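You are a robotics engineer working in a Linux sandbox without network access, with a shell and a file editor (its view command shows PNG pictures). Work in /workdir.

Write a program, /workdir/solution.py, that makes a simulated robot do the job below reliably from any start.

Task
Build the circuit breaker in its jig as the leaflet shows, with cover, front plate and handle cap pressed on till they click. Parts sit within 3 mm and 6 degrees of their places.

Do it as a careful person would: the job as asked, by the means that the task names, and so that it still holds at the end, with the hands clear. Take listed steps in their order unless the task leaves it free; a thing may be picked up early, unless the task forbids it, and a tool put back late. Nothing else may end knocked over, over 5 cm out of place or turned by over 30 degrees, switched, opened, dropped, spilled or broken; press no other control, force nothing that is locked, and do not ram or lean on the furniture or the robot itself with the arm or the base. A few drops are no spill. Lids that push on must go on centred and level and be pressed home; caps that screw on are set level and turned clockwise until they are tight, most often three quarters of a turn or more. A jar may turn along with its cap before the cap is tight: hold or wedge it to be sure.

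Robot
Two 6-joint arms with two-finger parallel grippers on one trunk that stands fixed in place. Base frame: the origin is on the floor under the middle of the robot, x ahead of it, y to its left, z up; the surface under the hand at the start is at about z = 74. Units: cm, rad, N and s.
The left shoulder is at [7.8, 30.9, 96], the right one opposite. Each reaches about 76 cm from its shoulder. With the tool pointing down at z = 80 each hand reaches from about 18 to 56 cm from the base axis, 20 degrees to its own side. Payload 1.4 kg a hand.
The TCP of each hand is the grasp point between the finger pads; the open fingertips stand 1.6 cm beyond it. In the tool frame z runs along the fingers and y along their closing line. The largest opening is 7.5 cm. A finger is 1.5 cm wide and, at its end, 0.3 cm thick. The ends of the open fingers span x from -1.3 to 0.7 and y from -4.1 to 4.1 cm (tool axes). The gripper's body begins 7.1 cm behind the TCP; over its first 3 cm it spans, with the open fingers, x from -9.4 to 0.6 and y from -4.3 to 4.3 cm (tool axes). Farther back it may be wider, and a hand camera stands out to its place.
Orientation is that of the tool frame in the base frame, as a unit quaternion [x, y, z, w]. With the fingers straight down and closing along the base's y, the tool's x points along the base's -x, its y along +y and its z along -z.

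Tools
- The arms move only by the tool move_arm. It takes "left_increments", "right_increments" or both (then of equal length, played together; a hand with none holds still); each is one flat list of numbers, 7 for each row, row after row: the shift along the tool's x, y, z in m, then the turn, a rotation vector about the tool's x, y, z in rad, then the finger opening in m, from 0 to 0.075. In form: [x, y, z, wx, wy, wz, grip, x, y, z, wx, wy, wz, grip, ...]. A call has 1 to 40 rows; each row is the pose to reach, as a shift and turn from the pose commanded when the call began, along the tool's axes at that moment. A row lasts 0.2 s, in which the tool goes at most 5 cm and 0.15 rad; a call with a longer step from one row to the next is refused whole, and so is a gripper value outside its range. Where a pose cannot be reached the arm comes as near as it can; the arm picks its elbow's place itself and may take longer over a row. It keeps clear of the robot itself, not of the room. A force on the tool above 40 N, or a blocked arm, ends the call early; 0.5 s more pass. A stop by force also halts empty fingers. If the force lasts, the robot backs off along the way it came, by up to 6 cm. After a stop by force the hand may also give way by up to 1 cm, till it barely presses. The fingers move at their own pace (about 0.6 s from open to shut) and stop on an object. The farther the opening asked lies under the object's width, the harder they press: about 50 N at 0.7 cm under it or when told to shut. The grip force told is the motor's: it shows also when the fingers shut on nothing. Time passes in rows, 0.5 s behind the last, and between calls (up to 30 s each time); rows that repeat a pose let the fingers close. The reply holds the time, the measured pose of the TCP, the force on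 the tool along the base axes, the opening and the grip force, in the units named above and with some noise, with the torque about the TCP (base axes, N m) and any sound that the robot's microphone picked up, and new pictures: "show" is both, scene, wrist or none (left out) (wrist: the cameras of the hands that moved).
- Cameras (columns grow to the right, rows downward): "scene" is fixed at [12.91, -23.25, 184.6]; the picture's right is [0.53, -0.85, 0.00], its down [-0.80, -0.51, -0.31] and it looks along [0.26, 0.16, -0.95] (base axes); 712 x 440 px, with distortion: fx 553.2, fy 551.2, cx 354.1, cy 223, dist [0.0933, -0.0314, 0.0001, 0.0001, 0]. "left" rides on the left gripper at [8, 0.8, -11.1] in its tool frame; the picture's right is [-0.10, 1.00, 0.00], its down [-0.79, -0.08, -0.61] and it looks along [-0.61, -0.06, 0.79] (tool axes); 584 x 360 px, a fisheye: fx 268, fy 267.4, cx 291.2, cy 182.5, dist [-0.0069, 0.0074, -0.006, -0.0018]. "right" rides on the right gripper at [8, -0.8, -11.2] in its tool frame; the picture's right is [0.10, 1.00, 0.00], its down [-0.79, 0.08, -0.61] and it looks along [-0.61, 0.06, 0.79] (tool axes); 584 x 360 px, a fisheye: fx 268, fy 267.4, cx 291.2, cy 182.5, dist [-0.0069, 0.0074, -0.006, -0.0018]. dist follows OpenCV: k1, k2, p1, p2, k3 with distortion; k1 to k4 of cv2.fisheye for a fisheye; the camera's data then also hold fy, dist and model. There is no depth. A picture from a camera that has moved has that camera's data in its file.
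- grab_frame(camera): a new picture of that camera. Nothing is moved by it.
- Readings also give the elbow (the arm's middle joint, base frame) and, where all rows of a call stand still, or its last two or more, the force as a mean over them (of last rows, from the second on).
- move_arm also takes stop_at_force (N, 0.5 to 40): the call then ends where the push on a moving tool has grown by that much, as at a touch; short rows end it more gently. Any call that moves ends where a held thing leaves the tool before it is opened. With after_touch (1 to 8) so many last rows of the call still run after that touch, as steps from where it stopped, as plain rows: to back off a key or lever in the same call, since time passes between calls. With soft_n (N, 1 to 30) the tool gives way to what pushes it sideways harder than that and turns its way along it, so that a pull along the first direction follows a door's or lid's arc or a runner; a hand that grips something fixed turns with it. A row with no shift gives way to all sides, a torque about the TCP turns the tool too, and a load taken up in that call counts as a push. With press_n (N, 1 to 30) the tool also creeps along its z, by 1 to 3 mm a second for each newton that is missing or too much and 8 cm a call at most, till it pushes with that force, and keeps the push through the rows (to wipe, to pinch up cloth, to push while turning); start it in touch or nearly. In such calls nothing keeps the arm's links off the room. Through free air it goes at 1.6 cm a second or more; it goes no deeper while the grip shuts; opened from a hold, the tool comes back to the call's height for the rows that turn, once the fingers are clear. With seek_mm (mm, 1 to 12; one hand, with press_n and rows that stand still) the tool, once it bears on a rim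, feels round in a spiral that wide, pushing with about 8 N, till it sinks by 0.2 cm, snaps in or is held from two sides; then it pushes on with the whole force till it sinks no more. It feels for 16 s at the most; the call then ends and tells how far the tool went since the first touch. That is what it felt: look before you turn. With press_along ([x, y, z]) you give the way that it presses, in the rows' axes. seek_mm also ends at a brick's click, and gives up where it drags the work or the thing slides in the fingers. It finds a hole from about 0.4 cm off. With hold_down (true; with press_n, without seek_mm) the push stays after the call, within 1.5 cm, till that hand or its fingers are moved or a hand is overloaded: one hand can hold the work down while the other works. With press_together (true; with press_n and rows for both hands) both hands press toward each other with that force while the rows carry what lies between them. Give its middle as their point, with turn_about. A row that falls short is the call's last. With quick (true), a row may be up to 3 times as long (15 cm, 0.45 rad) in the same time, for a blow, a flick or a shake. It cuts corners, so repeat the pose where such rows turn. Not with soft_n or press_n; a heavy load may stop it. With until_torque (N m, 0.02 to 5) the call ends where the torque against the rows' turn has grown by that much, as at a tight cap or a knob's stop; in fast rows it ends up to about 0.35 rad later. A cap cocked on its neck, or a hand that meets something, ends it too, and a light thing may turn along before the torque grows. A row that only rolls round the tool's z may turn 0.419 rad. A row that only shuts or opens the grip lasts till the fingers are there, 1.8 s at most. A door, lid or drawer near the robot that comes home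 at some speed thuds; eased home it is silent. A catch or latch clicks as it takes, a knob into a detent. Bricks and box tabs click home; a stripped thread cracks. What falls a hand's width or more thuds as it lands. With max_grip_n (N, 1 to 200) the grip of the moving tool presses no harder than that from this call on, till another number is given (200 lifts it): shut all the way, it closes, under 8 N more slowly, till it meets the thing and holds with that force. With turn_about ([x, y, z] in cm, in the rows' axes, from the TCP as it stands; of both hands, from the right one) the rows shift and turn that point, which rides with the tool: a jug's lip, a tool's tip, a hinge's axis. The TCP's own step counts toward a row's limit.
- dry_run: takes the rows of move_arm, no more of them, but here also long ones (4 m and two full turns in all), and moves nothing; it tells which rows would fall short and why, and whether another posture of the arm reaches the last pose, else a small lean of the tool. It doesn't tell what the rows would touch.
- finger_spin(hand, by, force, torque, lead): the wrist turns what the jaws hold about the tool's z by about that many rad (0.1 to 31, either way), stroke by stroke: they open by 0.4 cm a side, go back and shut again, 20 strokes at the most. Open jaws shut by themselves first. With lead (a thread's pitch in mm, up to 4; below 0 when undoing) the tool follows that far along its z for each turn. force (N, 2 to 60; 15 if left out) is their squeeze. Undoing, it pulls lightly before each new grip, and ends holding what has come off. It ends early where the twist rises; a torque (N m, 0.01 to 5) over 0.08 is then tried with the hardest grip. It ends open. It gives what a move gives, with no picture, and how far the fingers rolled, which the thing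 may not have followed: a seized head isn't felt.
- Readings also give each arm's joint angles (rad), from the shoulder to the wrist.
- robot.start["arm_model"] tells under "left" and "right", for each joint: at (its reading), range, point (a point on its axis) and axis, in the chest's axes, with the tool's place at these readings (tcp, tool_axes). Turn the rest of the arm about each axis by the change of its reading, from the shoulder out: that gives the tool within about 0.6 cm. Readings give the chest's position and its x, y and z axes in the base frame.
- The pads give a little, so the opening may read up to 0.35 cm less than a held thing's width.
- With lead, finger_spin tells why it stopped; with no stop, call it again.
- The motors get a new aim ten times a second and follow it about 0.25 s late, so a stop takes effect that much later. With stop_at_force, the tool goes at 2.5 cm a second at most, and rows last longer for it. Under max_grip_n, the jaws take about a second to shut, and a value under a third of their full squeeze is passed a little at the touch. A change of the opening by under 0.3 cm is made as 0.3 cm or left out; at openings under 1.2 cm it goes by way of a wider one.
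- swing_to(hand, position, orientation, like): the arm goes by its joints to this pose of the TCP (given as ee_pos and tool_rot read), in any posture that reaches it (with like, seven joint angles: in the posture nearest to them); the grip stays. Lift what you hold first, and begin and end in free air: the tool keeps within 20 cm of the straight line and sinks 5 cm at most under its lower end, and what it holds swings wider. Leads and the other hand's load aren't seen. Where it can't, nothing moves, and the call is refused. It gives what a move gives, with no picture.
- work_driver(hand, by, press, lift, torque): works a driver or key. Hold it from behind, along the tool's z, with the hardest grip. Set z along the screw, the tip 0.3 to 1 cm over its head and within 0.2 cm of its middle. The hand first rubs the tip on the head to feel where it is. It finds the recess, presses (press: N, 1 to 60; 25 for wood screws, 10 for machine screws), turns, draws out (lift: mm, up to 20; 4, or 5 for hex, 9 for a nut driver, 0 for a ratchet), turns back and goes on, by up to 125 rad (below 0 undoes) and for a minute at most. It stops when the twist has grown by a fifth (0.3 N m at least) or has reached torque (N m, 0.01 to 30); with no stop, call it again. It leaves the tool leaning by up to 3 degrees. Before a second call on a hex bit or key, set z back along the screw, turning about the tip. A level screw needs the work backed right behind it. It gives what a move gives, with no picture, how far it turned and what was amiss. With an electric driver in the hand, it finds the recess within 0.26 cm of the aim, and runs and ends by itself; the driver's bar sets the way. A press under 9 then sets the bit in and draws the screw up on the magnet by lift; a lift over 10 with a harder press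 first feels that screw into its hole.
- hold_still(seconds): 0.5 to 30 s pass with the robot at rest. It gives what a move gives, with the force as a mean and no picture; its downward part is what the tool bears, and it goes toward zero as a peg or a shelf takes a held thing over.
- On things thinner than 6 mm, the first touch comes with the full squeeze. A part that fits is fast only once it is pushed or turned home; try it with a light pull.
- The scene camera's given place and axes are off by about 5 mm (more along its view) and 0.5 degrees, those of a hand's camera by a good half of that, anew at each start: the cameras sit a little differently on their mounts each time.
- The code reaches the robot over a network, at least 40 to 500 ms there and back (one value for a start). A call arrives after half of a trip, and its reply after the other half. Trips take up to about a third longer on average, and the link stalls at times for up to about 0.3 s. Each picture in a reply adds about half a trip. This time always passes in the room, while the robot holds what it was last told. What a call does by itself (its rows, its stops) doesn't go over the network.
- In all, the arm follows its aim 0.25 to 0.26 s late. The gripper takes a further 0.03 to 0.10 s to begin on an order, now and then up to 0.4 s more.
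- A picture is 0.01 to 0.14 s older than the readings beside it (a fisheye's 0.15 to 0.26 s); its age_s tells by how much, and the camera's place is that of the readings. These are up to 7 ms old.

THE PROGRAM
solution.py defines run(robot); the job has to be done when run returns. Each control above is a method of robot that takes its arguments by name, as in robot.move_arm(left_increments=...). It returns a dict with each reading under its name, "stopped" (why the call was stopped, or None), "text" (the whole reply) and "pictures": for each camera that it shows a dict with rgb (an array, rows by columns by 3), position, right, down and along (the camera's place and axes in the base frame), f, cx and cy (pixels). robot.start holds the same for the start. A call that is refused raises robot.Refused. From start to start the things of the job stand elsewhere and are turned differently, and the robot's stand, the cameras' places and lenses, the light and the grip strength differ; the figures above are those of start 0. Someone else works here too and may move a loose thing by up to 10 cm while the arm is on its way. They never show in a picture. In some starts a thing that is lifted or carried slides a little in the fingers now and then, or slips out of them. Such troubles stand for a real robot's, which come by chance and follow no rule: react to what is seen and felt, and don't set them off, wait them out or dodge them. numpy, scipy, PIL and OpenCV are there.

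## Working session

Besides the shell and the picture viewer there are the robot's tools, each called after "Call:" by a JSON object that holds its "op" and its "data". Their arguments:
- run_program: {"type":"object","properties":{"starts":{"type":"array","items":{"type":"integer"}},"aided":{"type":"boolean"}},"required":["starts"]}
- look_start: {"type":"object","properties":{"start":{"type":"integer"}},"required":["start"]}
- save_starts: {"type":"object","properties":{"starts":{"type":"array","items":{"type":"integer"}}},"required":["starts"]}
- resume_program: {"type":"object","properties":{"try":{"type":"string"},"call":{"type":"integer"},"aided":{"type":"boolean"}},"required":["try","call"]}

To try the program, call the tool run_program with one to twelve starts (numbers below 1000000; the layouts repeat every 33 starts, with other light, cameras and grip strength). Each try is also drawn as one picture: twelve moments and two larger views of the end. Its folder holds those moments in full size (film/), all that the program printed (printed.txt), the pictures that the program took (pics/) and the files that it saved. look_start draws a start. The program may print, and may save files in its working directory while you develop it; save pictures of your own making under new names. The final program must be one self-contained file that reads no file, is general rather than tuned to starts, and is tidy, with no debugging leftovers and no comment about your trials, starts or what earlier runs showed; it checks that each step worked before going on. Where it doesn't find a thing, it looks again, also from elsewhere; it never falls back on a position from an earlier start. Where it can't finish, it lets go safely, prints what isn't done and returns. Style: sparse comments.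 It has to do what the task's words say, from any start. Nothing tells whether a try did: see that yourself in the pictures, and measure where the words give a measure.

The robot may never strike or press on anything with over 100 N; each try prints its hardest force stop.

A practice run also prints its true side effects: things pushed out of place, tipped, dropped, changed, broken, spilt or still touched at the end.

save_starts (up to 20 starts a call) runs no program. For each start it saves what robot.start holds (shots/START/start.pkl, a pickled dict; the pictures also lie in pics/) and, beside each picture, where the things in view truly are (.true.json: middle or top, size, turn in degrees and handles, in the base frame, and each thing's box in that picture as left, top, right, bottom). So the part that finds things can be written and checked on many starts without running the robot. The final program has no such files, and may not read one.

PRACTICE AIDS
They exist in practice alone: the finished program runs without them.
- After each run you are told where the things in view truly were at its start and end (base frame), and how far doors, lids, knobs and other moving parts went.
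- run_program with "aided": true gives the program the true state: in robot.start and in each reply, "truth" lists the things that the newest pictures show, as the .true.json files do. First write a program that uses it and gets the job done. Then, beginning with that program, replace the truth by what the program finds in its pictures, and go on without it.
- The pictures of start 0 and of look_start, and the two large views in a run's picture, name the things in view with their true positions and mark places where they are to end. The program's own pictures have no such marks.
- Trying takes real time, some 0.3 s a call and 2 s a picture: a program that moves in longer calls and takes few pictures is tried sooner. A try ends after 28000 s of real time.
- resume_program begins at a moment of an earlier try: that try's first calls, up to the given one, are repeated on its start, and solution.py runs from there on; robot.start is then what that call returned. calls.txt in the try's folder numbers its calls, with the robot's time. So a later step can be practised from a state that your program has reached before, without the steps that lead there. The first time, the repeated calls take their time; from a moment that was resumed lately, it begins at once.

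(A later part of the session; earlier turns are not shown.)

Call:
{"op": "run_program", "data": {"starts": [200,201,202,203,204,205,206,207,208,209,210,211]}}

```text
start 200: the program ran to its end; ended at 2984 s after 1093 calls; force stops 0; side effects: none; picture: runs/042_start200/film.png
truly, at the start (base frame, cm): fixed contact middle [37.1, 32.1, 75.7], turned -166.0 degrees; splitter pack middle [58.7, 8.8, 76.0], turned 22.0 degrees; trip unit middle [67.8, 7.9, 76.2], turned -31.0 degrees; fixed contact middle [52.0, 3.0, 75.7], turned -28.0 degrees; splitter pack middle [40.5, 14.6, 76.0], turned -52.0 degrees; trip unit middle [62.9, -21.1, 76.2], turned 67.0 degrees; fixed contact middle [60.3, 34.2, 75.7], turned -162.0 degrees; splitter pack middle [34.5, 18.3, 76.0], turned -133.0 degrees; trip unit middle [60.0, -36.4, 76.2], turned 176.0 degrees; contact crossbar middle [38.9, 2.6, 75.3], turned -115.0 degrees; toggle mechanism middle [60.4, 17.6, 77.8], turned -171.0 degrees; alarm switch middle [66.0, -13.4, 75.1], turned 92.0 degrees; shunt release middle [52.7, -27.6, 75.1], turned 91.0 degrees; phase barrier middle [46.1, 24.0, 77.3], turned 0.0 degrees; phase barrier middle [48.7, 24.0, 77.3], turned 0.0 degrees; phase barrier middle [51.3, 24.0, 77.3], turned 0.0 degrees
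truly, at the end (base frame, cm): fixed contact middle [55.2, -6.5, 77.0], turned -90.0 degrees; trip unit middle [44.6, -13.4, 77.5], turned -90.0 degrees; fixed contact middle [55.2, -10.0, 77.0], turned -89.0 degrees; trip unit middle [44.5, -9.9, 77.5], turned -90.0 degrees; fixed contact middle [55.2, -13.4, 77.0], turned -89.0 degrees; trip unit middle [44.6, -6.6, 77.5], turned -90.0 degrees; phase barrier middle [60.1, -11.6, 78.0], turned -90.0 degrees; phase barrier middle [60.1, -8.2, 78.0], turned -90.0 degrees; phase barrier middle [40.0, -8.3, 78.0], turned 90.0 degrees; phase barrier middle [40.0, -11.7, 78.0], turned 90.0 degrees; vented cover middle [50.0, -10.0, 79.3], turned -90.0 degrees; front plate middle [50.0, -10.0, 81.1], turned -89.0 degrees; handle cap middle [49.9, -10.0, 83.1], turned -89.0 degrees
dropped 92 fixed contact
dropped 353 trip unit
dropped 448 contact crossbar
dropped 605 cover
dropped 662 alarm switch
dropped 826 front plate
dropped 902 handle cap
The circuit breaker is built.
calls 1093 pictures 322 real 3301 cpu 318 MB 321

start 201: the program ran to its end; ended at 1090 s after 503 calls; force stops 0; side effects: none; picture: runs/042_start201/film.png
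truly, at the start (base frame, cm): fixed contact middle [55.4, -37.9, 75.7], turned 115.0 degrees; splitter pack middle [54.7, 0.1, 76.0], turned -80.0 degrees; trip unit middle [27.1, -23.3, 76.2], turned 0.0 degrees; fixed contact middle [24.5, 5.2, 75.7], turned 137.0 degrees; splitter pack middle [52.8, 22.2, 76.0], turned 4.0 degrees; trip unit middle [37.8, -45.9, 76.2], turned 170.0 degrees; fixed contact middle [55.1, -10.9, 75.7], turned 170.0 degrees; splitter pack middle [42.0, 21.8, 76.0], turned 34.0 degrees; trip unit middle [43.0, -58.2, 76.2], turned -7.0 degrees; contact crossbar middle [25.9, -7.7, 75.3], turned -109.0 degrees; toggle mechanism middle [28.2, 11.6, 77.8], turned 106.0 degrees; alarm switch middle [65.7, -40.6, 75.1], turned 64.0 degrees; shunt release middle [25.1, -62.4, 75.1], turned 152.0 degrees; phase barrier middle [36.1, 14.0, 77.3], turned 0.0 degrees; phase barrier middle [38.7, 14.0, 77.3], turned 0.0 degrees; phase barrier middle [41.3, 14.0, 77.3], turned 0.0 degrees
truly, at the end (base frame, cm): fixed contact middle [45.2, -16.7, 77.0], turned -90.0 degrees; trip unit middle [34.5, -16.7, 77.5], turned -88.0 degrees; fixed contact middle [45.2, -20.1, 77.0], turned -90.0 degrees; trip unit middle [34.5, -20.1, 77.5], turned -90.0 degrees; fixed contact middle [45.2, -23.5, 77.0], turned -90.0 degrees; trip unit middle [34.6, -23.4, 77.5], turned -90.0 degrees; toggle mechanism middle [39.6, -20.0, 79.0], turned -90.0 degrees; alarm switch middle [65.7, -40.6, 75.1], turned 64.0 degrees; shunt release middle [25.1, -62.4, 75.1], turned 152.0 degrees; phase barrier middle [36.1, 14.0, 77.3], turned 0.0 degrees; phase barrier middle [38.7, 14.0, 77.3], turned 0.0 degrees; phase barrier middle [41.4, 14.0, 77.3], turned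 0.0 degrees; phase barrier middle [43.9, 14.0, 77.3], turned 0.0 degrees; vented cover middle [40.0, -20.0, 79.3], turned -90.0 degrees; front plate middle [27.8, -49.9, 74.6], turned -89.0 degrees; handle cap middle [42.0, 7.0, 74.7], turned -105.0 degrees
dropped 259 contact crossbar
Stopped: the alarm switch is not where it was. Not fitted: alarm switch, shunt release, front plate, handle cap, phase barrier, phase barrier, phase barrier, phase barrier.
calls 503 pictures 159 real 1369 cpu 149 MB 255

start 202: the program ran to its end; ended at 1942 s after 791 calls; force stops 0; side effects: none; picture: runs/042_start202/film.png
truly, at the start (base frame, cm): fixed contact middle [32.7, 38.0, 75.7], turned 149.0 degrees; splitter pack middle [58.4, 6.3, 76.0], turned 155.0 degrees; trip unit middle [59.2, -4.9, 76.2], turned -78.0 degrees; fixed contact middle [59.3, 14.6, 75.7], turned 8.0 degrees; splitter pack middle [45.6, 38.2, 76.0], turned 177.0 degrees; trip unit middle [49.9, -28.3, 76.2], turned 28.0 degrees; fixed contact middle [57.0, 39.4, 75.7], turned -152.0 degrees; splitter pack middle [45.9, 5.8, 76.0], turned 0.0 degrees; trip unit middle [50.1, -21.1, 76.2], turned 156.0 degrees; contact crossbar middle [33.7, 21.0, 75.3], turned -9.0 degrees; toggle mechanism middle [44.6, 13.6, 77.8], turned 72.0 degrees; alarm switch middle [53.7, -44.9, 75.1], turned 144.0 degrees; shunt release middle [57.9, -30.4, 75.1], turned 60.0 degrees; phase barrier middle [41.1, 29.0, 77.3], turned 0.0 degrees; phase barrier middle [43.7, 29.0, 77.3], turned 0.0 degrees; phase barrier middle [46.3, 29.0, 77.3], turned 0.0 degrees
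truly, at the end (base frame, cm): fixed contact middle [50.1, -5.0, 77.0], turned -90.0 degrees; trip unit middle [39.6, -8.4, 77.5], turned -90.0 degrees; fixed contact middle [50.2, -8.4, 77.0], turned -89.0 degrees; trip unit middle [39.5, -5.0, 77.5], turned -90.0 degrees; fixed contact middle [50.2, -1.7, 77.0], turned -90.0 degrees; trip unit middle [39.6, -1.7, 77.5], turned -90.0 degrees; phase barrier middle [35.0, -6.8, 78.0], turned 90.0 degrees; phase barrier middle [35.0, -3.4, 78.0], turned 90.0 degrees; phase barrier middle [55.1, -3.4, 78.0], turned -90.0 degrees; phase barrier middle [55.1, -6.8, 78.0], turned -90.0 degrees; vented cover middle [45.0, -5.0, 79.3], turned -90.0 degrees; front plate middle [45.0, -5.0, 81.1], turned -90.0 degrees; handle cap middle [45.0, -5.1, 83.1], turned -89.0 degrees
dropped 402 toggle mechanism
dropped 498 cover
dropped 694 phase barrier
The circuit breaker is built.
calls 791 pictures 221 real 2381 cpu 214 MB 276

start 203: the program ran to its end; ended at 2849 s after 1107 calls; force stops 0; side effects: none; picture: runs/042_start203/film.png
truly, at the start (base frame, cm): fixed contact middle [55.6, 3.2, 75.7], turned 94.0 degrees; splitter pack middle [25.0, 1.9, 76.0], turned 19.0 degrees; trip unit middle [58.6, -49.0, 76.2], turned -96.0 degrees; fixed contact middle [57.5, 13.9, 75.7], turned -93.0 degrees; splitter pack middle [46.6, 7.1, 76.0], turned -41.0 degrees; trip unit middle [26.3, -22.9, 76.2], turned -112.0 degrees; fixed contact middle [54.4, -9.2, 75.7], turned 9.0 degrees; splitter pack middle [51.6, 23.9, 76.0], turned 168.0 degrees; trip unit middle [55.2, -22.5, 76.2], turned 63.0 degrees; contact crossbar middle [32.7, -4.1, 75.3], turned 81.0 degrees; toggle mechanism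 middle [27.8, 20.3, 77.8], turned 0.0 degrees; alarm switch middle [52.2, -32.8, 75.1], turned 55.0 degrees; shunt release middle [51.3, -43.7, 75.1], turned 25.0 degrees; phase barrier middle [36.1, 14.0, 77.3], turned 0.0 degrees; phase barrier middle [38.7, 14.0, 77.3], turned 0.0 degrees; phase barrier middle [41.3, 14.0, 77.3], turned 0.0 degrees
truly, at the end (base frame, cm): fixed contact middle [45.2, -20.0, 77.0], turned -90.0 degrees; trip unit middle [34.6, -23.4, 77.5], turned -89.0 degrees; fixed contact middle [45.2, -16.6, 77.0], turned -90.0 degrees; trip unit middle [34.6, -20.0, 77.5], turned -90.0 degrees; fixed contact middle [45.2, -23.3, 77.0], turned -90.0 degrees; trip unit middle [34.6, -16.6, 77.5], turned -92.0 degrees; toggle mechanism middle [39.8, -20.0, 79.0], turned -90.0 degrees; phase barrier middle [50.1, -21.6, 78.0], turned -90.0 degrees; phase barrier middle [50.1, -18.2, 78.0], turned -90.0 degrees; phase barrier middle [30.0, -18.3, 78.0], turned 90.0 degrees; phase barrier middle [30.0, -21.7, 78.0], turned 90.0 degrees; vented cover middle [40.0, -20.0, 79.3], turned -90.0 degrees; front plate middle [40.0, -20.0, 81.1], turned -89.0 degrees; handle cap middle [40.0, -20.0, 83.1], turned 91.0 degrees
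dropped 49 fixed contact
dropped 294 splitter pack
dropped 483 contact crossbar
dropped 646 cover
dropped 740 shunt release
dropped 874 handle cap
The circuit breaker is built.
calls 1107 pictures 334 real 3539 cpu 513 MB 321

start 204: the program ran to its end; ended at 2143 s after 873 calls; force stops 0; side effects: none; picture: runs/042_start204/film.png
truly, at the start (base frame, cm): fixed contact middle [50.6, 24.9, 75.7], turned 64.0 degrees; splitter pack middle [64.3, -17.5, 76.0], turned -74.0 degrees; trip unit middle [34.8, -22.6, 76.2], turned -95.0 degrees; fixed contact middle [34.5, -12.0, 75.7], turned -7.0 degrees; splitter pack middle [50.1, -5.0, 76.0], turned -87.0 degrees; trip unit middle [46.2, -51.2, 76.2], turned -82.0 degrees; fixed contact middle [64.6, -28.5, 75.7], turned -83.0 degrees; splitter pack middle [34.5, 3.1, 76.0], turned -56.0 degrees; trip unit middle [59.0, -46.6, 76.2], turned 151.0 degrees; contact crossbar middle [63.4, 15.1, 75.3], turned -36.0 degrees; toggle mechanism middle [54.7, -0.6, 77.8], turned -2.0 degrees; alarm switch middle [52.4, -51.5, 75.1], turned -60.0 degrees; shunt release middle [64.6, -35.3, 75.1], turned -31.0 degrees; phase barrier middle [46.1, 14.0, 77.3], turned 0.0 degrees; phase barrier middle [48.7, 14.0, 77.3], turned 0.0 degrees; phase barrier middle [51.3, 14.0, 77.3], turned 0.0 degrees
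truly, at the end (base frame, cm): fixed contact middle [55.2, -16.6, 77.0], turned -90.0 degrees; trip unit middle [44.5, -20.1, 77.5], turned -90.0 degrees; fixed contact middle [55.2, -20.0, 77.0], turned -90.0 degrees; trip unit middle [44.6, -16.7, 77.5], turned -89.0 degrees; fixed contact middle [55.2, -23.4, 77.0], turned -90.0 degrees; trip unit middle [44.6, -23.4, 77.5], turned -90.0 degrees; phase barrier middle [40.0, -21.7, 78.0], turned -90.0 degrees; phase barrier middle [60.1, -21.7, 78.0], turned -90.0 degrees; phase barrier middle [60.1, -18.3, 78.0], turned -90.0 degrees; phase barrier middle [40.0, -18.3, 78.0], turned 90.0 degrees; vented cover middle [50.0, -20.0, 79.3], turned -90.0 degrees; front plate middle [50.0, -20.0, 81.1], turned -90.0 degrees; handle cap middle [50.0, -20.0, 83.1], turned 90.0 degrees
dropped 97 fixed contact
dropped 161 fixed contact
dropped 302 splitter pack
dropped 475 contact crossbar
dropped 708 phase barrier
The circuit breaker is built.
calls 873 pictures 227 real 2661 cpu 229 MB 279

start 205: the program ran to its end; ended at 1780 s after 588 calls; force stops 0; side effects: none; picture: runs/042_start205/film.png
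truly, at the start (base frame, cm): fixed contact middle [56.2, 13.2, 75.7], turned -123.0 degrees; splitter pack middle [65.7, 14.7, 76.0], turned -61.0 degrees; trip unit middle [58.8, -25.5, 76.2], turned 126.0 degrees; fixed contact middle [42.1, 14.3, 75.7], turned -28.0 degrees; splitter pack middle [28.2, 16.5, 76.0], turned -98.0 degrees; trip unit middle [50.8, -34.3, 76.2], turned 126.0 degrees; fixed contact middle [64.7, 29.4, 75.7], turned -180.0 degrees; splitter pack middle [46.5, 5.4, 76.0], turned -163.0 degrees; trip unit middle [49.4, -23.8, 76.2], turned -105.0 degrees; contact crossbar middle [29.9, -4.9, 75.3], turned -111.0 degrees; toggle mechanism middle [61.6, -5.3, 77.8], turned -30.0 degrees; alarm switch middle [59.7, -11.7, 75.1], turned -27.0 degrees; shunt release middle [52.3, -45.0, 75.1], turned -73.0 degrees; phase barrier middle [41.1, 24.0, 77.3], turned 0.0 degrees; phase barrier middle [43.7, 24.0, 77.3], turned 0.0 degrees; phase barrier middle [46.3, 24.0, 77.3], turned 0.0 degrees
truly, at the end (base frame, cm): fixed contact middle [50.2, -6.5, 77.0], turned -90.0 degrees; splitter pack middle [65.0, 9.0, 75.3], turned -106.0 degrees; trip unit middle [58.8, -25.5, 76.2], turned 126.0 degrees; fixed contact middle [50.2, -10.0, 77.0], turned -89.0 degrees; splitter pack middle [49.7, -6.5, 77.8], turned 90.0 degrees; trip unit middle [50.8, -34.3, 76.2], turned 126.0 degrees; fixed contact middle [50.2, -13.4, 77.0], turned -90.0 degrees; splitter pack middle [49.7, -10.0, 77.8], turned -90.0 degrees; trip unit middle [49.4, -23.8, 76.2], turned -105.0 degrees; contact crossbar middle [29.9, -4.9, 75.3], turned -111.0 degrees; toggle mechanism middle [61.6, -5.3, 77.8], turned -30.0 degrees; alarm switch middle [59.7, -11.7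, 75.1], turned -27.0 degrees; shunt release middle [52.3, -45.0, 75.1], turned -73.0 degrees; phase barrier middle [41.1, 24.0, 77.3], turned 0.0 degrees; phase barrier middle [43.7, 24.0, 77.3], turned 0.0 degrees; phase barrier middle [46.3, 24.0, 77.3], turned 0.0 degrees
dropped 267 splitter pack
Stopped: the splitter pack is not where it was. Not fitted: splitter pack, trip unit, trip unit, trip unit, contact crossbar, toggle mechanism, cover, alarm switch, shunt release, front plate, handle cap, phase barrier, phase barrier, phase barrier, phase barrier.
calls 588 pictures 198 real 2155 cpu 360 MB 249

start 206: the program ran to its end; ended at 1775 s after 677 calls; force stops 0; side effects: none; picture: runs/042_start206/film.png
truly, at the start (base frame, cm): fixed contact middle [37.3, 21.1, 75.7], turned 95.0 degrees; splitter pack middle [29.8, -10.5, 76.0], turned -128.0 degrees; trip unit middle [57.7, -4.4, 76.2], turned -61.0 degrees; fixed contact middle [30.7, 42.2, 75.7], turned -161.0 degrees; splitter pack middle [45.2, 17.4, 76.0], turned -66.0 degrees; trip unit middle [50.3, -46.9, 76.2], turned 102.0 degrees; fixed contact middle [52.5, 17.3, 75.7], turned 102.0 degrees; splitter pack middle [55.6, 28.5, 76.0], turned 22.0 degrees; trip unit middle [62.3, -34.6, 76.2], turned -9.0 degrees; contact crossbar middle [44.0, 9.5, 75.3], turned 167.0 degrees; toggle mechanism middle [32.4, 12.9, 77.8], turned 163.0 degrees; alarm switch middle [57.9, -25.0, 75.1], turned 14.0 degrees; shunt release middle [49.5, -24.2, 75.1], turned -48.0 degrees; phase barrier middle [41.1, 29.0, 77.3], turned 0.0 degrees; phase barrier middle [43.7, 29.0, 77.3], turned 0.0 degrees; phase barrier middle [46.3, 29.0, 77.3], turned 0.0 degrees
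truly, at the end (base frame, cm): fixed contact middle [50.2, -5.0, 77.0], turned -90.0 degrees; trip unit middle [39.6, -4.9, 77.5], turned -90.0 degrees; fixed contact middle [50.2, -1.6, 77.0], turned -91.0 degrees; trip unit middle [39.5, -1.6, 77.5], turned -90.0 degrees; fixed contact middle [50.2, -8.4, 77.0], turned -90.0 degrees; trip unit middle [39.6, -8.4, 77.5], turned -90.0 degrees; toggle mechanism middle [44.7, -5.0, 79.0], turned -90.0 degrees; phase barrier middle [35.0, -3.3, 78.0], turned 90.0 degrees; phase barrier middle [35.0, -6.7, 78.0], turned 90.0 degrees; phase barrier middle [55.1, -3.2, 78.0], turned -90.0 degrees; phase barrier middle [55.1, -6.7, 78.0], turned -90.0 degrees; vented cover middle [45.0, -5.0, 79.3], turned -90.0 degrees; front plate middle [45.0, -5.0, 81.1], turned -90.0 degrees; handle cap middle [45.0, -5.0, 83.1], turned 91.0 degrees
dropped 421 alarm switch
dropped 503 handle cap
The circuit breaker is built.
calls 677 pictures 180 real 2204 cpu 163 MB 272

start 207: the program ran to its end; ended at 2303 s after 952 calls; force stops 0; side effects: none; picture: runs/042_start207/film.png
truly, at the start (base frame, cm): fixed contact middle [60.0, 4.4, 75.7], turned -130.0 degrees; splitter pack middle [43.2, 19.7, 76.0], turned -28.0 degrees; trip unit middle [44.6, -36.2, 76.2], turned -19.0 degrees; fixed contact middle [38.5, 12.0, 75.7], turned 17.0 degrees; splitter pack middle [31.1, -7.4, 76.0], turned -151.0 degrees; trip unit middle [53.4, -33.4, 76.2], turned -119.0 degrees; fixed contact middle [59.4, 34.5, 75.7], turned 61.0 degrees; splitter pack middle [37.0, 38.2, 76.0], turned -136.0 degrees; trip unit middle [53.7, -19.3, 76.2], turned 87.0 degrees; contact crossbar middle [28.9, 7.6,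 75.3], turned 92.0 degrees; toggle mechanism middle [51.4, 9.2, 77.8], turned -13.0 degrees; alarm switch middle [52.8, -27.0, 75.1], turned 36.0 degrees; shunt release middle [64.7, -35.2, 75.1], turned 145.0 degrees; phase barrier middle [41.1, 29.0, 77.3], turned 0.0 degrees; phase barrier middle [43.7, 29.0, 77.3], turned 0.0 degrees; phase barrier middle [46.3, 29.0, 77.3], turned 0.0 degrees
truly, at the end (base frame, cm): fixed contact middle [50.2, -8.3, 77.0], turned -89.0 degrees; trip unit middle [39.6, -4.9, 77.5], turned -90.0 degrees; fixed contact middle [50.2, -4.9, 77.0], turned -90.0 degrees; trip unit middle [39.6, -1.6, 77.5], turned -89.0 degrees; fixed contact middle [50.2, -1.6, 77.0], turned -90.0 degrees; trip unit middle [39.6, -8.4, 77.5], turned -89.0 degrees; toggle mechanism middle [44.7, -5.0, 79.0], turned -89.0 degrees; phase barrier middle [55.1, -3.2, 78.0], turned -90.0 degrees; phase barrier middle [35.0, -3.3, 78.0], turned 90.0 degrees; phase barrier middle [35.0, -6.7, 78.0], turned 90.0 degrees; phase barrier middle [55.1, -6.7, 78.0], turned -90.0 degrees; vented cover middle [45.0, -5.0, 79.3], turned -90.0 degrees; front plate middle [45.0, -5.0, 81.1], turned -90.0 degrees; handle cap middle [45.0, -5.0, 83.1], turned -90.0 degrees
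dropped 185 splitter pack
dropped 269 splitter pack
dropped 384 trip unit
dropped 450 contact crossbar
dropped 543 toggle mechanism
dropped 684 shunt release
The circuit breaker is built.
calls 952 pictures 290 real 2925 cpu 389 MB 283

start 208: the program ran to its end; ended at 2887 s after 1055 calls; force stops 0; side effects: none; picture: runs/042_start208/film.png
truly, at the start (base frame, cm): fixed contact middle [58.7, -35.4, 75.7], turned -75.0 degrees; splitter pack middle [60.1, 8.0, 76.0], turned 66.0 degrees; trip unit middle [61.2, -9.9, 76.2], turned -37.0 degrees; fixed contact middle [55.1, -1.7, 75.7], turned -15.0 degrees; splitter pack middle [32.7, 31.2, 76.0], turned 18.0 degrees; trip unit middle [52.6, -51.0, 76.2], turned -7.0 degrees; fixed contact middle [41.8, 6.4, 75.7], turned 19.0 degrees; splitter pack middle [30.9, -17.2, 76.0], turned 161.0 degrees; trip unit middle [31.8, -53.6, 76.2], turned 149.0 degrees; contact crossbar middle [52.0, 30.7, 75.3], turned -15.0 degrees; toggle mechanism middle [65.2, 18.5, 77.8], turned -120.0 degrees; alarm switch middle [39.8, -52.4, 75.1], turned 158.0 degrees; shunt release middle [48.3, -42.6, 75.1], turned 51.0 degrees; phase barrier middle [41.1, 19.0, 77.3], turned 0.0 degrees; phase barrier middle [43.7, 19.0, 77.3], turned 0.0 degrees; phase barrier middle [46.3, 19.0, 77.3], turned 0.0 degrees
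truly, at the end (base frame, cm): trip unit middle [39.6, -11.7, 77.5], turned -90.0 degrees; fixed contact middle [50.2, -18.5, 77.0], turned -91.0 degrees; trip unit middle [39.6, -15.0, 77.5], turned -90.0 degrees; trip unit middle [39.6, -18.5, 77.5], turned -90.0 degrees; toggle mechanism middle [44.7, -15.1, 79.0], turned -90.0 degrees; phase barrier middle [55.1, -16.7, 78.0], turned -90.0 degrees; phase barrier middle [55.1, -13.3, 78.0], turned -90.0 degrees; phase barrier middle [19.7, -4.3, 4.8], turned 105.0 degrees; phase barrier middle [35.0, -13.4, 78.0], turned 90.0 degrees; vented cover middle [45.0, -15.0, 79.3], turned -90.0 degrees; front plate middle [45.0, -15.0, 81.1], turned -90.0 degrees; handle cap middle [44.9, -15.1, 83.1], turned 90.0 degrees
dropped 236 trip unit
dropped 469 alarm switch
dropped 738 phase barrier
dropped 797 phase barrier
Stopped: the phase barrier is not where it was. Not fitted: phase barrier.
calls 1055 pictures 330 real 3385 cpu 448 MB 300

start 209: the program ran to its end; ended at 2164 s after 703 calls; force stops 0; side effects: mccb works on the floor; picture: runs/042_start209/film.png
truly, at the start (base frame, cm): fixed contact middle [60.7, 0.3, 75.7], turned -38.0 degrees; splitter pack middle [68.1, 1.3, 76.0], turned 155.0 degrees; trip unit middle [33.7, -32.5, 76.2], turned -180.0 degrees; fixed contact middle [62.9, 9.3, 75.7], turned 116.0 degrees; splitter pack middle [46.4, 24.0, 76.0], turned -163.0 degrees; trip unit middle [59.3, -35.2, 76.2], turned -60.0 degrees; fixed contact middle [39.5, -2.8, 75.7], turned -79.0 degrees; splitter pack middle [61.3, -18.8, 76.0], turned -84.0 degrees; trip unit middle [46.9, -49.6, 76.2], turned -150.0 degrees; contact crossbar middle [50.7, -3.4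, 75.3], turned 26.0 degrees; toggle mechanism middle [36.0, -21.1, 77.8], turned -160.0 degrees; alarm switch middle [50.4, -56.9, 75.1], turned -2.0 degrees; shunt release middle [64.4, -28.0, 75.1], turned 20.0 degrees; phase barrier middle [46.1, 14.0, 77.3], turned 0.0 degrees; phase barrier middle [48.7, 14.0, 77.3], turned 0.0 degrees; phase barrier middle [51.3, 14.0, 77.3], turned 0.0 degrees
truly, at the end (base frame, cm): fixed contact middle [55.2, -23.4, 77.0], turned -90.0 degrees; splitter pack middle [54.7, -16.6, 77.8], turned -90.0 degrees; trip unit middle [44.6, -20.0, 77.5], turned -90.0 degrees; fixed contact middle [55.2, -16.6, 77.0], turned -90.0 degrees; splitter pack middle [54.7, -23.4, 77.8], turned -90.0 degrees; trip unit middle [44.6, -23.4, 77.5], turned -90.0 degrees; fixed contact middle [55.1, -20.0, 77.0], turned -90.0 degrees; splitter pack middle [54.7, -20.0, 77.8], turned -90.0 degrees; trip unit middle [44.6, -16.6, 77.5], turned -90.0 degrees; contact crossbar middle [51.6, -20.0, 77.5], turned -90.0 degrees; toggle mechanism middle [21.6, -58.7, 1.5], turned -136.0 degrees; alarm switch middle [50.4, -56.9, 75.1], turned -2.0 degrees; shunt release middle [64.4, -28.0, 75.1], turned 20.0 degrees; phase barrier middle [46.1, 14.0, 77.3], turned 0.0 degrees; phase barrier middle [48.7, 14.0, 77.3], turned 0.0 degrees; phase barrier middle [51.3, 14.0, 77.3], turned 0.0 degrees
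dropped 184 splitter pack
dropped 370 contact crossbar
dropped 444 toggle mechanism
Stopped: no toggle mechanism is to be seen. Not fitted: toggle mechanism, cover, alarm switch, shunt release, front plate, handle cap, phase barrier, phase barrier, phase barrier, phase barrier.
calls 703 pictures 242 real 2821 cpu 552 MB 283

start 210: the program ran to its end; ended at 4162 s after 1530 calls; force stops 0; side effects: mccb barrier3 on the floor; picture: runs/042_start210/film.png
truly, at the start (base frame, cm): fixed contact middle [27.9, 12.9, 75.7], turned 95.0 degrees; splitter pack middle [37.6, 13.1, 76.0], turned -11.0 degrees; trip unit middle [50.9, -24.5, 76.2], turned -9.0 degrees; fixed contact middle [52.2, 25.7, 75.7], turned 62.0 degrees; splitter pack middle [24.8, -4.5, 76.0], turned -11.0 degrees; trip unit middle [42.6, -29.2, 76.2], turned 152.0 degrees; fixed contact middle [45.2, 8.0, 75.7], turned -120.0 degrees; splitter pack middle [53.1, 5.9, 76.0], turned 104.0 degrees; trip unit middle [38.2, -52.5, 76.2], turned 102.0 degrees; contact crossbar middle [30.9, 3.8, 75.3], turned -1.0 degrees; toggle mechanism middle [47.0, 32.8, 77.8], turned 152.0 degrees; alarm switch middle [51.7, -33.1, 75.1], turned 21.0 degrees; shunt release middle [55.3, -40.4, 75.1], turned -115.0 degrees; phase barrier middle [36.1, 24.0, 77.3], turned 0.0 degrees; phase barrier middle [38.7, 24.0, 77.3], turned 0.0 degrees; phase barrier middle [41.3, 24.0, 77.3], turned 0.0 degrees
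truly, at the end (base frame, cm): fixed contact middle [45.2, -10.0, 77.0], turned -90.0 degrees; trip unit middle [34.5, -10.0, 77.5], turned -90.0 degrees; fixed contact middle [45.2, -13.4, 77.0], turned -89.0 degrees; trip unit middle [34.6, -6.7, 77.5], turned -90.0 degrees; fixed contact middle [45.2, -6.6, 77.0], turned -90.0 degrees; trip unit middle [34.6, -13.4, 77.5], turned -90.0 degrees; toggle mechanism middle [39.8, -10.1, 79.0], turned -90.0 degrees; phase barrier middle [50.1, -11.6, 78.0], turned -90.0 degrees; phase barrier middle [50.1, -8.2, 78.0], turned -90.0 degrees; phase barrier middle [30.0, -11.7, 78.0], turned 90.0 degrees; vented cover middle [40.0, -10.0, 79.3], turned -90.0 degrees; front plate middle [40.0, -10.0, 81.1], turned -90.0 degrees; handle cap middle [40.0, -10.1, 83.1], turned -89.0 degrees
dropped 49 fixed contact
dropped 110 fixed contact
dropped 328 splitter pack
dropped 573 toggle mechanism
dropped 764 cover
dropped 823 alarm switch
dropped 1043 front plate
dropped 1144 handle cap
dropped 1246 phase barrier
Stopped: no phase barrier is to be seen. Not fitted: phase barrier.
calls 1530 pictures 524 real 4782 cpu 956 MB 314

start 211: the program ran to its end; ended at 1922 s after 590 calls; force stops 0; side effects: none; picture: runs/042_start211/film.png
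truly, at the start (base frame, cm): fixed contact middle [41.9, 28.5, 75.7], turned -78.0 degrees; splitter pack middle [56.9, 18.7, 76.0], turned -30.0 degrees; trip unit middle [68.2, 7.6, 76.2], turned -166.0 degrees; fixed contact middle [38.4, 5.5, 75.7], turned -25.0 degrees; splitter pack middle [42.1, -2.8, 76.0], turned -107.0 degrees; trip unit middle [68.4, -19.0, 76.2], turned 102.0 degrees; fixed contact middle [60.4, 10.0, 75.7], turned -131.0 degrees; splitter pack middle [78.7, 18.0, 76.0], turned -42.0 degrees; trip unit middle [38.5, -22.4, 76.2], turned 4.0 degrees; contact crossbar middle [44.0, 19.4, 75.3], turned 5.0 degrees; toggle mechanism middle [42.0, 37.2, 77.8], turned 28.0 degrees; alarm switch middle [40.0, -11.2, 75.1], turned 126.0 degrees; shunt release middle [47.1, -48.0, 75.1], turned 76.0 degrees; phase barrier middle [51.1, 29.0, 77.3], turned 0.0 degrees; phase barrier middle [53.7, 29.0, 77.3], turned 0.0 degrees; phase barrier middle [56.3, 29.0, 77.3], turned 0.0 degrees
truly, at the end (base frame, cm): fixed contact middle [60.2, -1.6, 77.0], turned -90.0 degrees; splitter pack middle [59.7, -5.0, 77.8], turned -90.0 degrees; trip unit middle [68.2, 7.6, 76.2], turned -166.0 degrees; fixed contact middle [60.2, -5.0, 77.0], turned -90.0 degrees; splitter pack middle [59.7, -1.7, 77.8], turned 90.0 degrees; trip unit middle [68.4, -19.0, 76.2], turned 102.0 degrees; fixed contact middle [60.2, -8.4, 77.0], turned -91.0 degrees; splitter pack middle [59.7, -8.4, 77.8], turned -90.0 degrees; trip unit middle [49.5, -5.1, 77.5], turned -90.0 degrees; contact crossbar middle [44.0, 19.4, 75.3], turned 5.0 degrees; toggle mechanism middle [42.0, 37.2, 77.8], turned 28.0 degrees; alarm switch middle [39.9, -11.2, 75.1], turned 129.0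 degrees; shunt release middle [47.1, -48.0, 75.1], turned 76.0 degrees; phase barrier middle [51.1, 29.0, 77.3], turned 0.0 degrees; phase barrier middle [53.7, 29.0, 77.3], turned 0.0 degrees; phase barrier middle [56.3, 29.0, 77.3], turned 0.0 degrees
dropped 301 splitter pack
Stopped: the trip unit is not where it was. Not fitted: trip unit, trip unit, contact crossbar, toggle mechanism, cover, alarm switch, shunt release, front plate, handle cap, phase barrier, phase barrier, phase barrier, phase barrier.
calls 590 pictures 195 real 2686 cpu 601 MB 282
```

```bash
cd /workdir; F='rehearsed\|solved\|MARK\|   jig\|  at \|peck\|still \|host'; echo 201; awk '$1>=372' runs/042_start201/say.txt | grep -v "$F" | cut -c1-200 | head -40; echo 211; awk '$1>=375' runs/042_start211/say.txt | grep -v "$F" | cut -c1-200 | head -50
```

```text
201
372    HEARD snap None
372    pressed 20 [ 1.5  0.8 19.8] True
373    end [-0.03  0.07 -0.04]
378    sight 1.15+0.85 [ 0.28 -0.14 -0.11] 0.0
378    examine alarm switch [7.44 6.11]
378 alarm switch [ 40.   -33.75  74.  ] alar [ 68. -39.] Ry45/45>[ 40. -34.]=5.9
381    sight 0.01+0.00 [ 0. -0.  0.] 0.0
381 TROUBLE the alarm switch is not where it was
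383    looked; missing []
387    astray alarm switch 1.94 [ 67.67 -39.23  75.09] [0. 0. 1.] | 1.94 [ 67.67 -39.23  75.09] [0. 0. 1.] | 1.99 [ 67.7  -39.21  75.09] [-0.  0. -1.] | 1.99 [ 67.7  -39.21  75.09] [-0.  0. -1.] | 1.9
389    sight 1.19+0.82 [ 0.17  0.   -0.1 ] 0.9
389    examine alarm switch [6.46 8.53]
389 alarm switch [ 40.   -33.75  74.  ] alar [ 68. -39.] Ry50/50>[ 40. -34.]=6.0
392    sight 0.02+0.00 [0. 0. 0.] -0.0
392 TROUBLE the alarm switch is not where it was
394    looked; missing []
398    astray alarm switch 1.99 [ 67.27 -39.43  75.09] [0. 0. 1.] | 1.99 [ 67.27 -39.43  75.09] [0. 0. 1.] | 1.79 [ 67.34 -39.47  75.1 ] [ 0. -1.  0.] | 1.79 [ 67.34 -39.47  75.1 ] [0. 1. 0.] | 1.99 [
400    sight 1.20+0.80 [ 0.37 -0.04 -0.14] 0.1
400    examine alarm switch [6.78 8.54]
400 alarm switch [ 40.   -33.75  74.  ] alar [ 68. -39.] Ry50/50>[ 40. -34.]=6.2
403    sight 0.01+0.00 [ 0. -0.  0.] -0.0
403 TROUBLE the alarm switch is not where it was
405    looked; missing []
409    astray alarm switch 1.93 [ 67.55 -39.36  75.09] [0. 0. 1.] | 1.92 [ 67.55 -39.36  75.09] [0. 0. 1.] | 1.97 [ 67.57 -39.36  75.09] [-0.  0. -1.] | 1.97 [ 67.58 -39.36  75.09] [-0.  0. -1.] | 1.9
411    sight 1.19+0.82 [ 0.17  0.02 -0.07] 0.7
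411    examine alarm switch [6.03 8.23]
411 alarm switch [ 40.   -33.75  74.  ] alar [ 68. -39.] Ry50/50>[ 40. -34.]=6.5
414    sight 0.01+0.00 [0. 0. 0.] -0.0
414 TROUBLE the alarm switch is not where it was
416    looked; missing []
420    astray alarm switch 1.97 [ 67.63 -39.25  75.09] [0. 0. 1.] | 1.97 [ 67.63 -39.25  75.09] [0. 0. 1.] | 2.02 [ 67.65 -39.24  75.09] [-0.  0. -1.] | 2.02 [ 67.65 -39.24  75.09] [-0.  0. -1.] | 2.0
422    sight 1.19+0.81 [ 0.13 -0.03 -0.08] 0.8
422    examine alarm switch [8.56 6.91]
422 alarm switch [ 40.   -33.75  74.  ] alar [ 68. -39.] Ry50/50>[ 40. -34.]=6.3
425    sight 0.02+0.00 [0. 0. 0.] 0.0
425 TROUBLE the alarm switch is not where it was
427    looked; missing []
431    astray alarm switch 1.98 [ 67.26 -39.55  75.61] [-0.01 -0.02  1.  ] | 1.97 [ 67.26 -39.55  75.61] [0.01 0.02 1.  ] | 1.73 [ 67.29 -39.55  75.56] [-0.02 -1.   -0.04] | 1.73 [ 67.28 -39.55  75.56
433    sight 1.17+0.80 [ 0.72 -0.15 -0.13] -0.0
433    examine alarm switch [8.67 6.85]
211
383    astray splitter pack 1.90 [41.19 11.5  75.97] [0. 0. 1.] | 1.29 [41.19 11.51 75.98] [-0.  0. -1.] | 0.69 [41.07 11.6  75.97] [0. 0. 1.] | 1.56 [41.09 10.47 75.97] [0. 0. 1.] |
383 splitter pack [ 4.7 -3.4  1.8] spli [41. 11.] Ry30/30d1.2=5.7
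387    sight 0.95+0.84 [ 0.03 -0.1  -0.02] -0.4
389    grip 2.84 of 3.02
390    held 0.85 [-0.06 -0.07  0.01] [ 0.01  0.07 -0.17] bias 0.02
397    side 0.81 [ 0.08  0.   -0.09] [ 0.  -0.5 -0. ]
398    aim [-0. -0.] through 0.99 drop 1.13
398    end [ 0.12 -0.28  1.  ]
402    sits 0.89 173
402    off [-0.08  0.02  0.1 ] [0.21 0.63 0.15] misfit 0.8
402 trip unit [-5.46  0.    1.31] trip [ 38. -24.] Ry10/10d0.0=1.2
406    sight 0.70+0.80 [ 0.03  0.07 -0.17] -0.7
408    grip 2.90 of 3.02
409    held 0.77 [ 0.03 -0.07  0.03] [-0.01  0.01 -0.14] bias -0.21
416    aim [-0. -0.] through 0.99 drop 0.00
416    end [-0.15 -0.27 -0.09]
420    sits 0.92 226
420    off [-0.01 -0.04  0.05] [0.21 0.26 0.4 ] misfit 0.3
420 trip unit [ 47.   -42.25  74.  ] trip [ 68. -21.] Ry35/35>[ 47. -42.]=5.9
423    sight 0.07+0.86 [-0.11 -0.37 -0.13] -0.9
423 TROUBLE the trip unit is not where it was
428    looked; missing []
435    astray trip unit 1.23 [ 67.91 -20.74  76.16] [0. 0. 1.] | -0.63 [ 66.46 -21.69  77.59] [-0.67 -0.11 -0.74] | -1.24 [ 64.44 -17.32  78.25] [-0.79 -0.59 -0.16] | -1.25 [ 64.14 -17.38  78.19] [-0.
435 trip unit [ 47.   -42.25  74.  ] trip [ 68. -21.] Ry40/40>[ 47. -42.]=6.0
439    sight -0.09+0.89 [ 0.12 -0.23 -0.14] -0.6
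439 TROUBLE the trip unit is not where it was
444    stray trip unit 0.81 263 [ 67.75 -20.68  76.32] [ 0.01 -0.    1.  ]
444    looked; missing []
451    astray trip unit 1.24 [ 67.94 -20.77  76.16] [0. 0. 1.] | -1.26 [ 64.21 -17.41  77.82] [-0.57 -0.63 -0.53] | -0.51 [ 59.99 -15.55  78.98] [-0.51 -0.7  -0.5 ] | -1.19 [ 66.3  -23.93  77.63] [-0.
451 trip unit [ 47.   -42.25  74.01] trip [ 68. -21.] Ry29/30>[ 47. -42.]=6.1
454    sight 0.05+0.83 [ 0.19 -0.18 -0.34] -0.2
454 TROUBLE the trip unit is not where it was
459    stray trip unit 0.77 241 [ 67.81 -20.7   76.32] [0.01 0.01 1.  ]
459    looked; missing []
466    astray trip unit 1.25 [ 67.92 -20.74  76.16] [0. 0. 1.] | -0.64 [ 66.73 -22.07  77.46] [-0.65 -0.13 -0.75] | -0.62 [ 60.52 -16.36  78.99] [-0.46 -0.75 -0.48] | -1.20 [ 66.37 -23.95  77.61] [-0.
466 trip unit [ 47.   -42.25  74.01] trip [ 68. -21.] Ry34/35>[ 47. -42.]=6.2
469    sight 0.02+0.84 [ 0.1  -0.26 -0.34] -0.0
469 TROUBLE the trip unit is not where it was
474    stray trip unit 0.67 218 [ 67.84 -20.7   76.68] [-0.06 -0.    1.  ]
474    looked; missing []
481    astray trip unit 1.19 [ 68.3  -20.22  76.16] [0. 0. 1.] | 1.24 [ 67.92 -20.75  76.16] [0. 0. 1.] | -0.64 [ 66.62 -21.99  77.35] [-0.69 -0.06 -0.72] | -0.98 [ 61.37 -17.02  78.09] [ 0.4   0.67 -
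481 trip unit [ 47.   -42.25  74.  ] trip [ 68. -21.] Ry40/40>[ 47. -42.]=6.3
484    sight -0.06+0.86 [ 0.05 -0.2  -0.16] -1.1
484 TROUBLE the trip unit is not where it was
489    stray trip unit 0.79 251 [ 67.83 -20.68  76.27] [0.01 0.   1.  ]
489    looked; missing []
496    astray trip unit 1.25 [ 67.95 -20.73  76.16] [0. 0. 1.] | -0.60 [ 66.59 -21.99  77.33] [-0.62 -0.05 -0.78] | -1.22 [ 62.4  -16.84  78.39] [ 0.48  0.64 -0.6 ] | -1.29 [ 63.96 -18.78  76.79] [ 0.
496 trip unit [ 43.   -35.25  74.01] trip [ 68. -21.] Ry44/45>[ 43. -35.]=6.5
499    sight -0.12+0.83 [ 0.19 -0.25 -0.31] -0.3
499 TROUBLE the trip unit is not where it was
```

```bash
cd /workdir && ls src && wc -l src/* && grep -n "def " src/k_close.py src/l_work.py
```

```text
a_base.py
b_shape.py
c_parts.py
d_view.py
e_chain.py
f_arm.py
g_relief.py
h_world.py
i_find.py
j_plan.py
k_close.py
l_work.py
   106 src/a_base.py
   124 src/b_shape.py
   159 src/c_parts.py
   200 src/d_view.py
    81 src/e_chain.py
   200 src/f_arm.py
    84 src/g_relief.py
   177 src/h_world.py
   334 src/i_find.py
   408 src/j_plan.py
   452 src/k_close.py
   419 src/l_work.py
  2744 total
src/k_close.py:5:def line_of_sight(view, fit):
src/k_close.py:10:def levelled(view, fit, thing, doubt=0.04):
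src/k_close.py:18:def sight(world, view, thing, place, reach):
src/k_close.py:29:def confirm(world, view, thing):
src/k_close.py:51:def intruder(world, view, point, radius, own=None):
src/k_close.py:57:def lettering(view, kind, place):
src/k_close.py:70:def ridge(profile):
src/k_close.py:74:def cap_signs(world, view, thing):
src/k_close.py:96:def spine_step(world, view, thing, place):
src/k_close.py:111:def top_edge(view, place):
src/k_close.py:119:def flattened(kind, place):
src/k_close.py:126:def find_spine(world, views, thing):
src/k_close.py:140:def examine_stray(world, thing):
src/k_close.py:166:def examine(world, thing):
src/k_close.py:190:def look_again(world, spot, sought):
src/k_close.py:208:def look_everywhere(world, sought):
src/k_close.py:216:def texture(view):
src/k_close.py:228:    def __init__(self, world, arm, thing, guess):
src/k_close.py:243:    def shown(self, view):
src/k_close.py:246:    def fit(self, world, view, spread, frame, guess=None):
src/k_close.py:249:    def remember(self, view, fit):
src/k_close.py:257:    def still(self, view):
src/k_close.py:265:    def slid(self, world, view):
src/k_close.py:288:def side_viewpoint(world, arm, tool, goal):
src/k_close.py:300:def side_view(world, arm, goal):
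src/k_close.py:313:def find_square(view, place, hidden, reach, angles, cell=0.05):
src/k_close.py:342:def measure_held(world, arm, view, goal, seat, least):
src/k_close.py:363:def barrier_sits(world, view, thing):
src/k_close.py:370:def find_seat(world, view, kind, goal):
src/k_close.py:393:def whereabouts(world, views, thing):
src/k_close.py:420:def views_round(world, arms, thing):
src/k_close.py:426:def sits(world, arm, thing):
src/k_close.py:434:def recheck(world, thing):
src/k_close.py:443:def check_neighbours(world, arm):
src/l_work.py:5:def stand_off(world, plan):
src/l_work.py:16:def grab(world, plan):
src/l_work.py:47:def fetch(world, plan, wary):
src/l_work.py:69:def hand_over(world, plan):
src/l_work.py:94:def let_go(world, arm, place, host=None):
src/l_work.py:109:def put_down(world, arm, goal, wary):
src/l_work.py:131:def set_aside(world, arm):
src/l_work.py:149:    def __init__(self, sight, vague):
src/l_work.py:153:    def passing(self, xy, play, blur):
src/l_work.py:157:    def aim(self, gates):
src/l_work.py:160:    def through(self, rest, gates, lowest, highest):
src/l_work.py:171:def peck(arm, seat, top, levels, depth):
src/l_work.py:188:def feel_in(world, plan):
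src/l_work.py:199:    def hover():
src/l_work.py:235:def push(world, arm, tool, width, forces):
src/l_work.py:245:def take_back(world, plan, thing, place, grasp):
src/l_work.py:256:def settle(world, plan, thing, tool, fussy):
src/l_work.py:282:def insert(world, plan, troubles):
src/l_work.py:305:def empty_hands(world):
src/l_work.py:311:def next_move(world, kind, seat):
src/l_work.py:327:def carry_out(world, plan, troubles):
src/l_work.py:342:def put_right(world, troubles):
src/l_work.py:360:def advance(world):
src/l_work.py:392:def clear_away(world):
src/l_work.py:403:def open_steps(world):
src/l_work.py:407:def run(robot):
```

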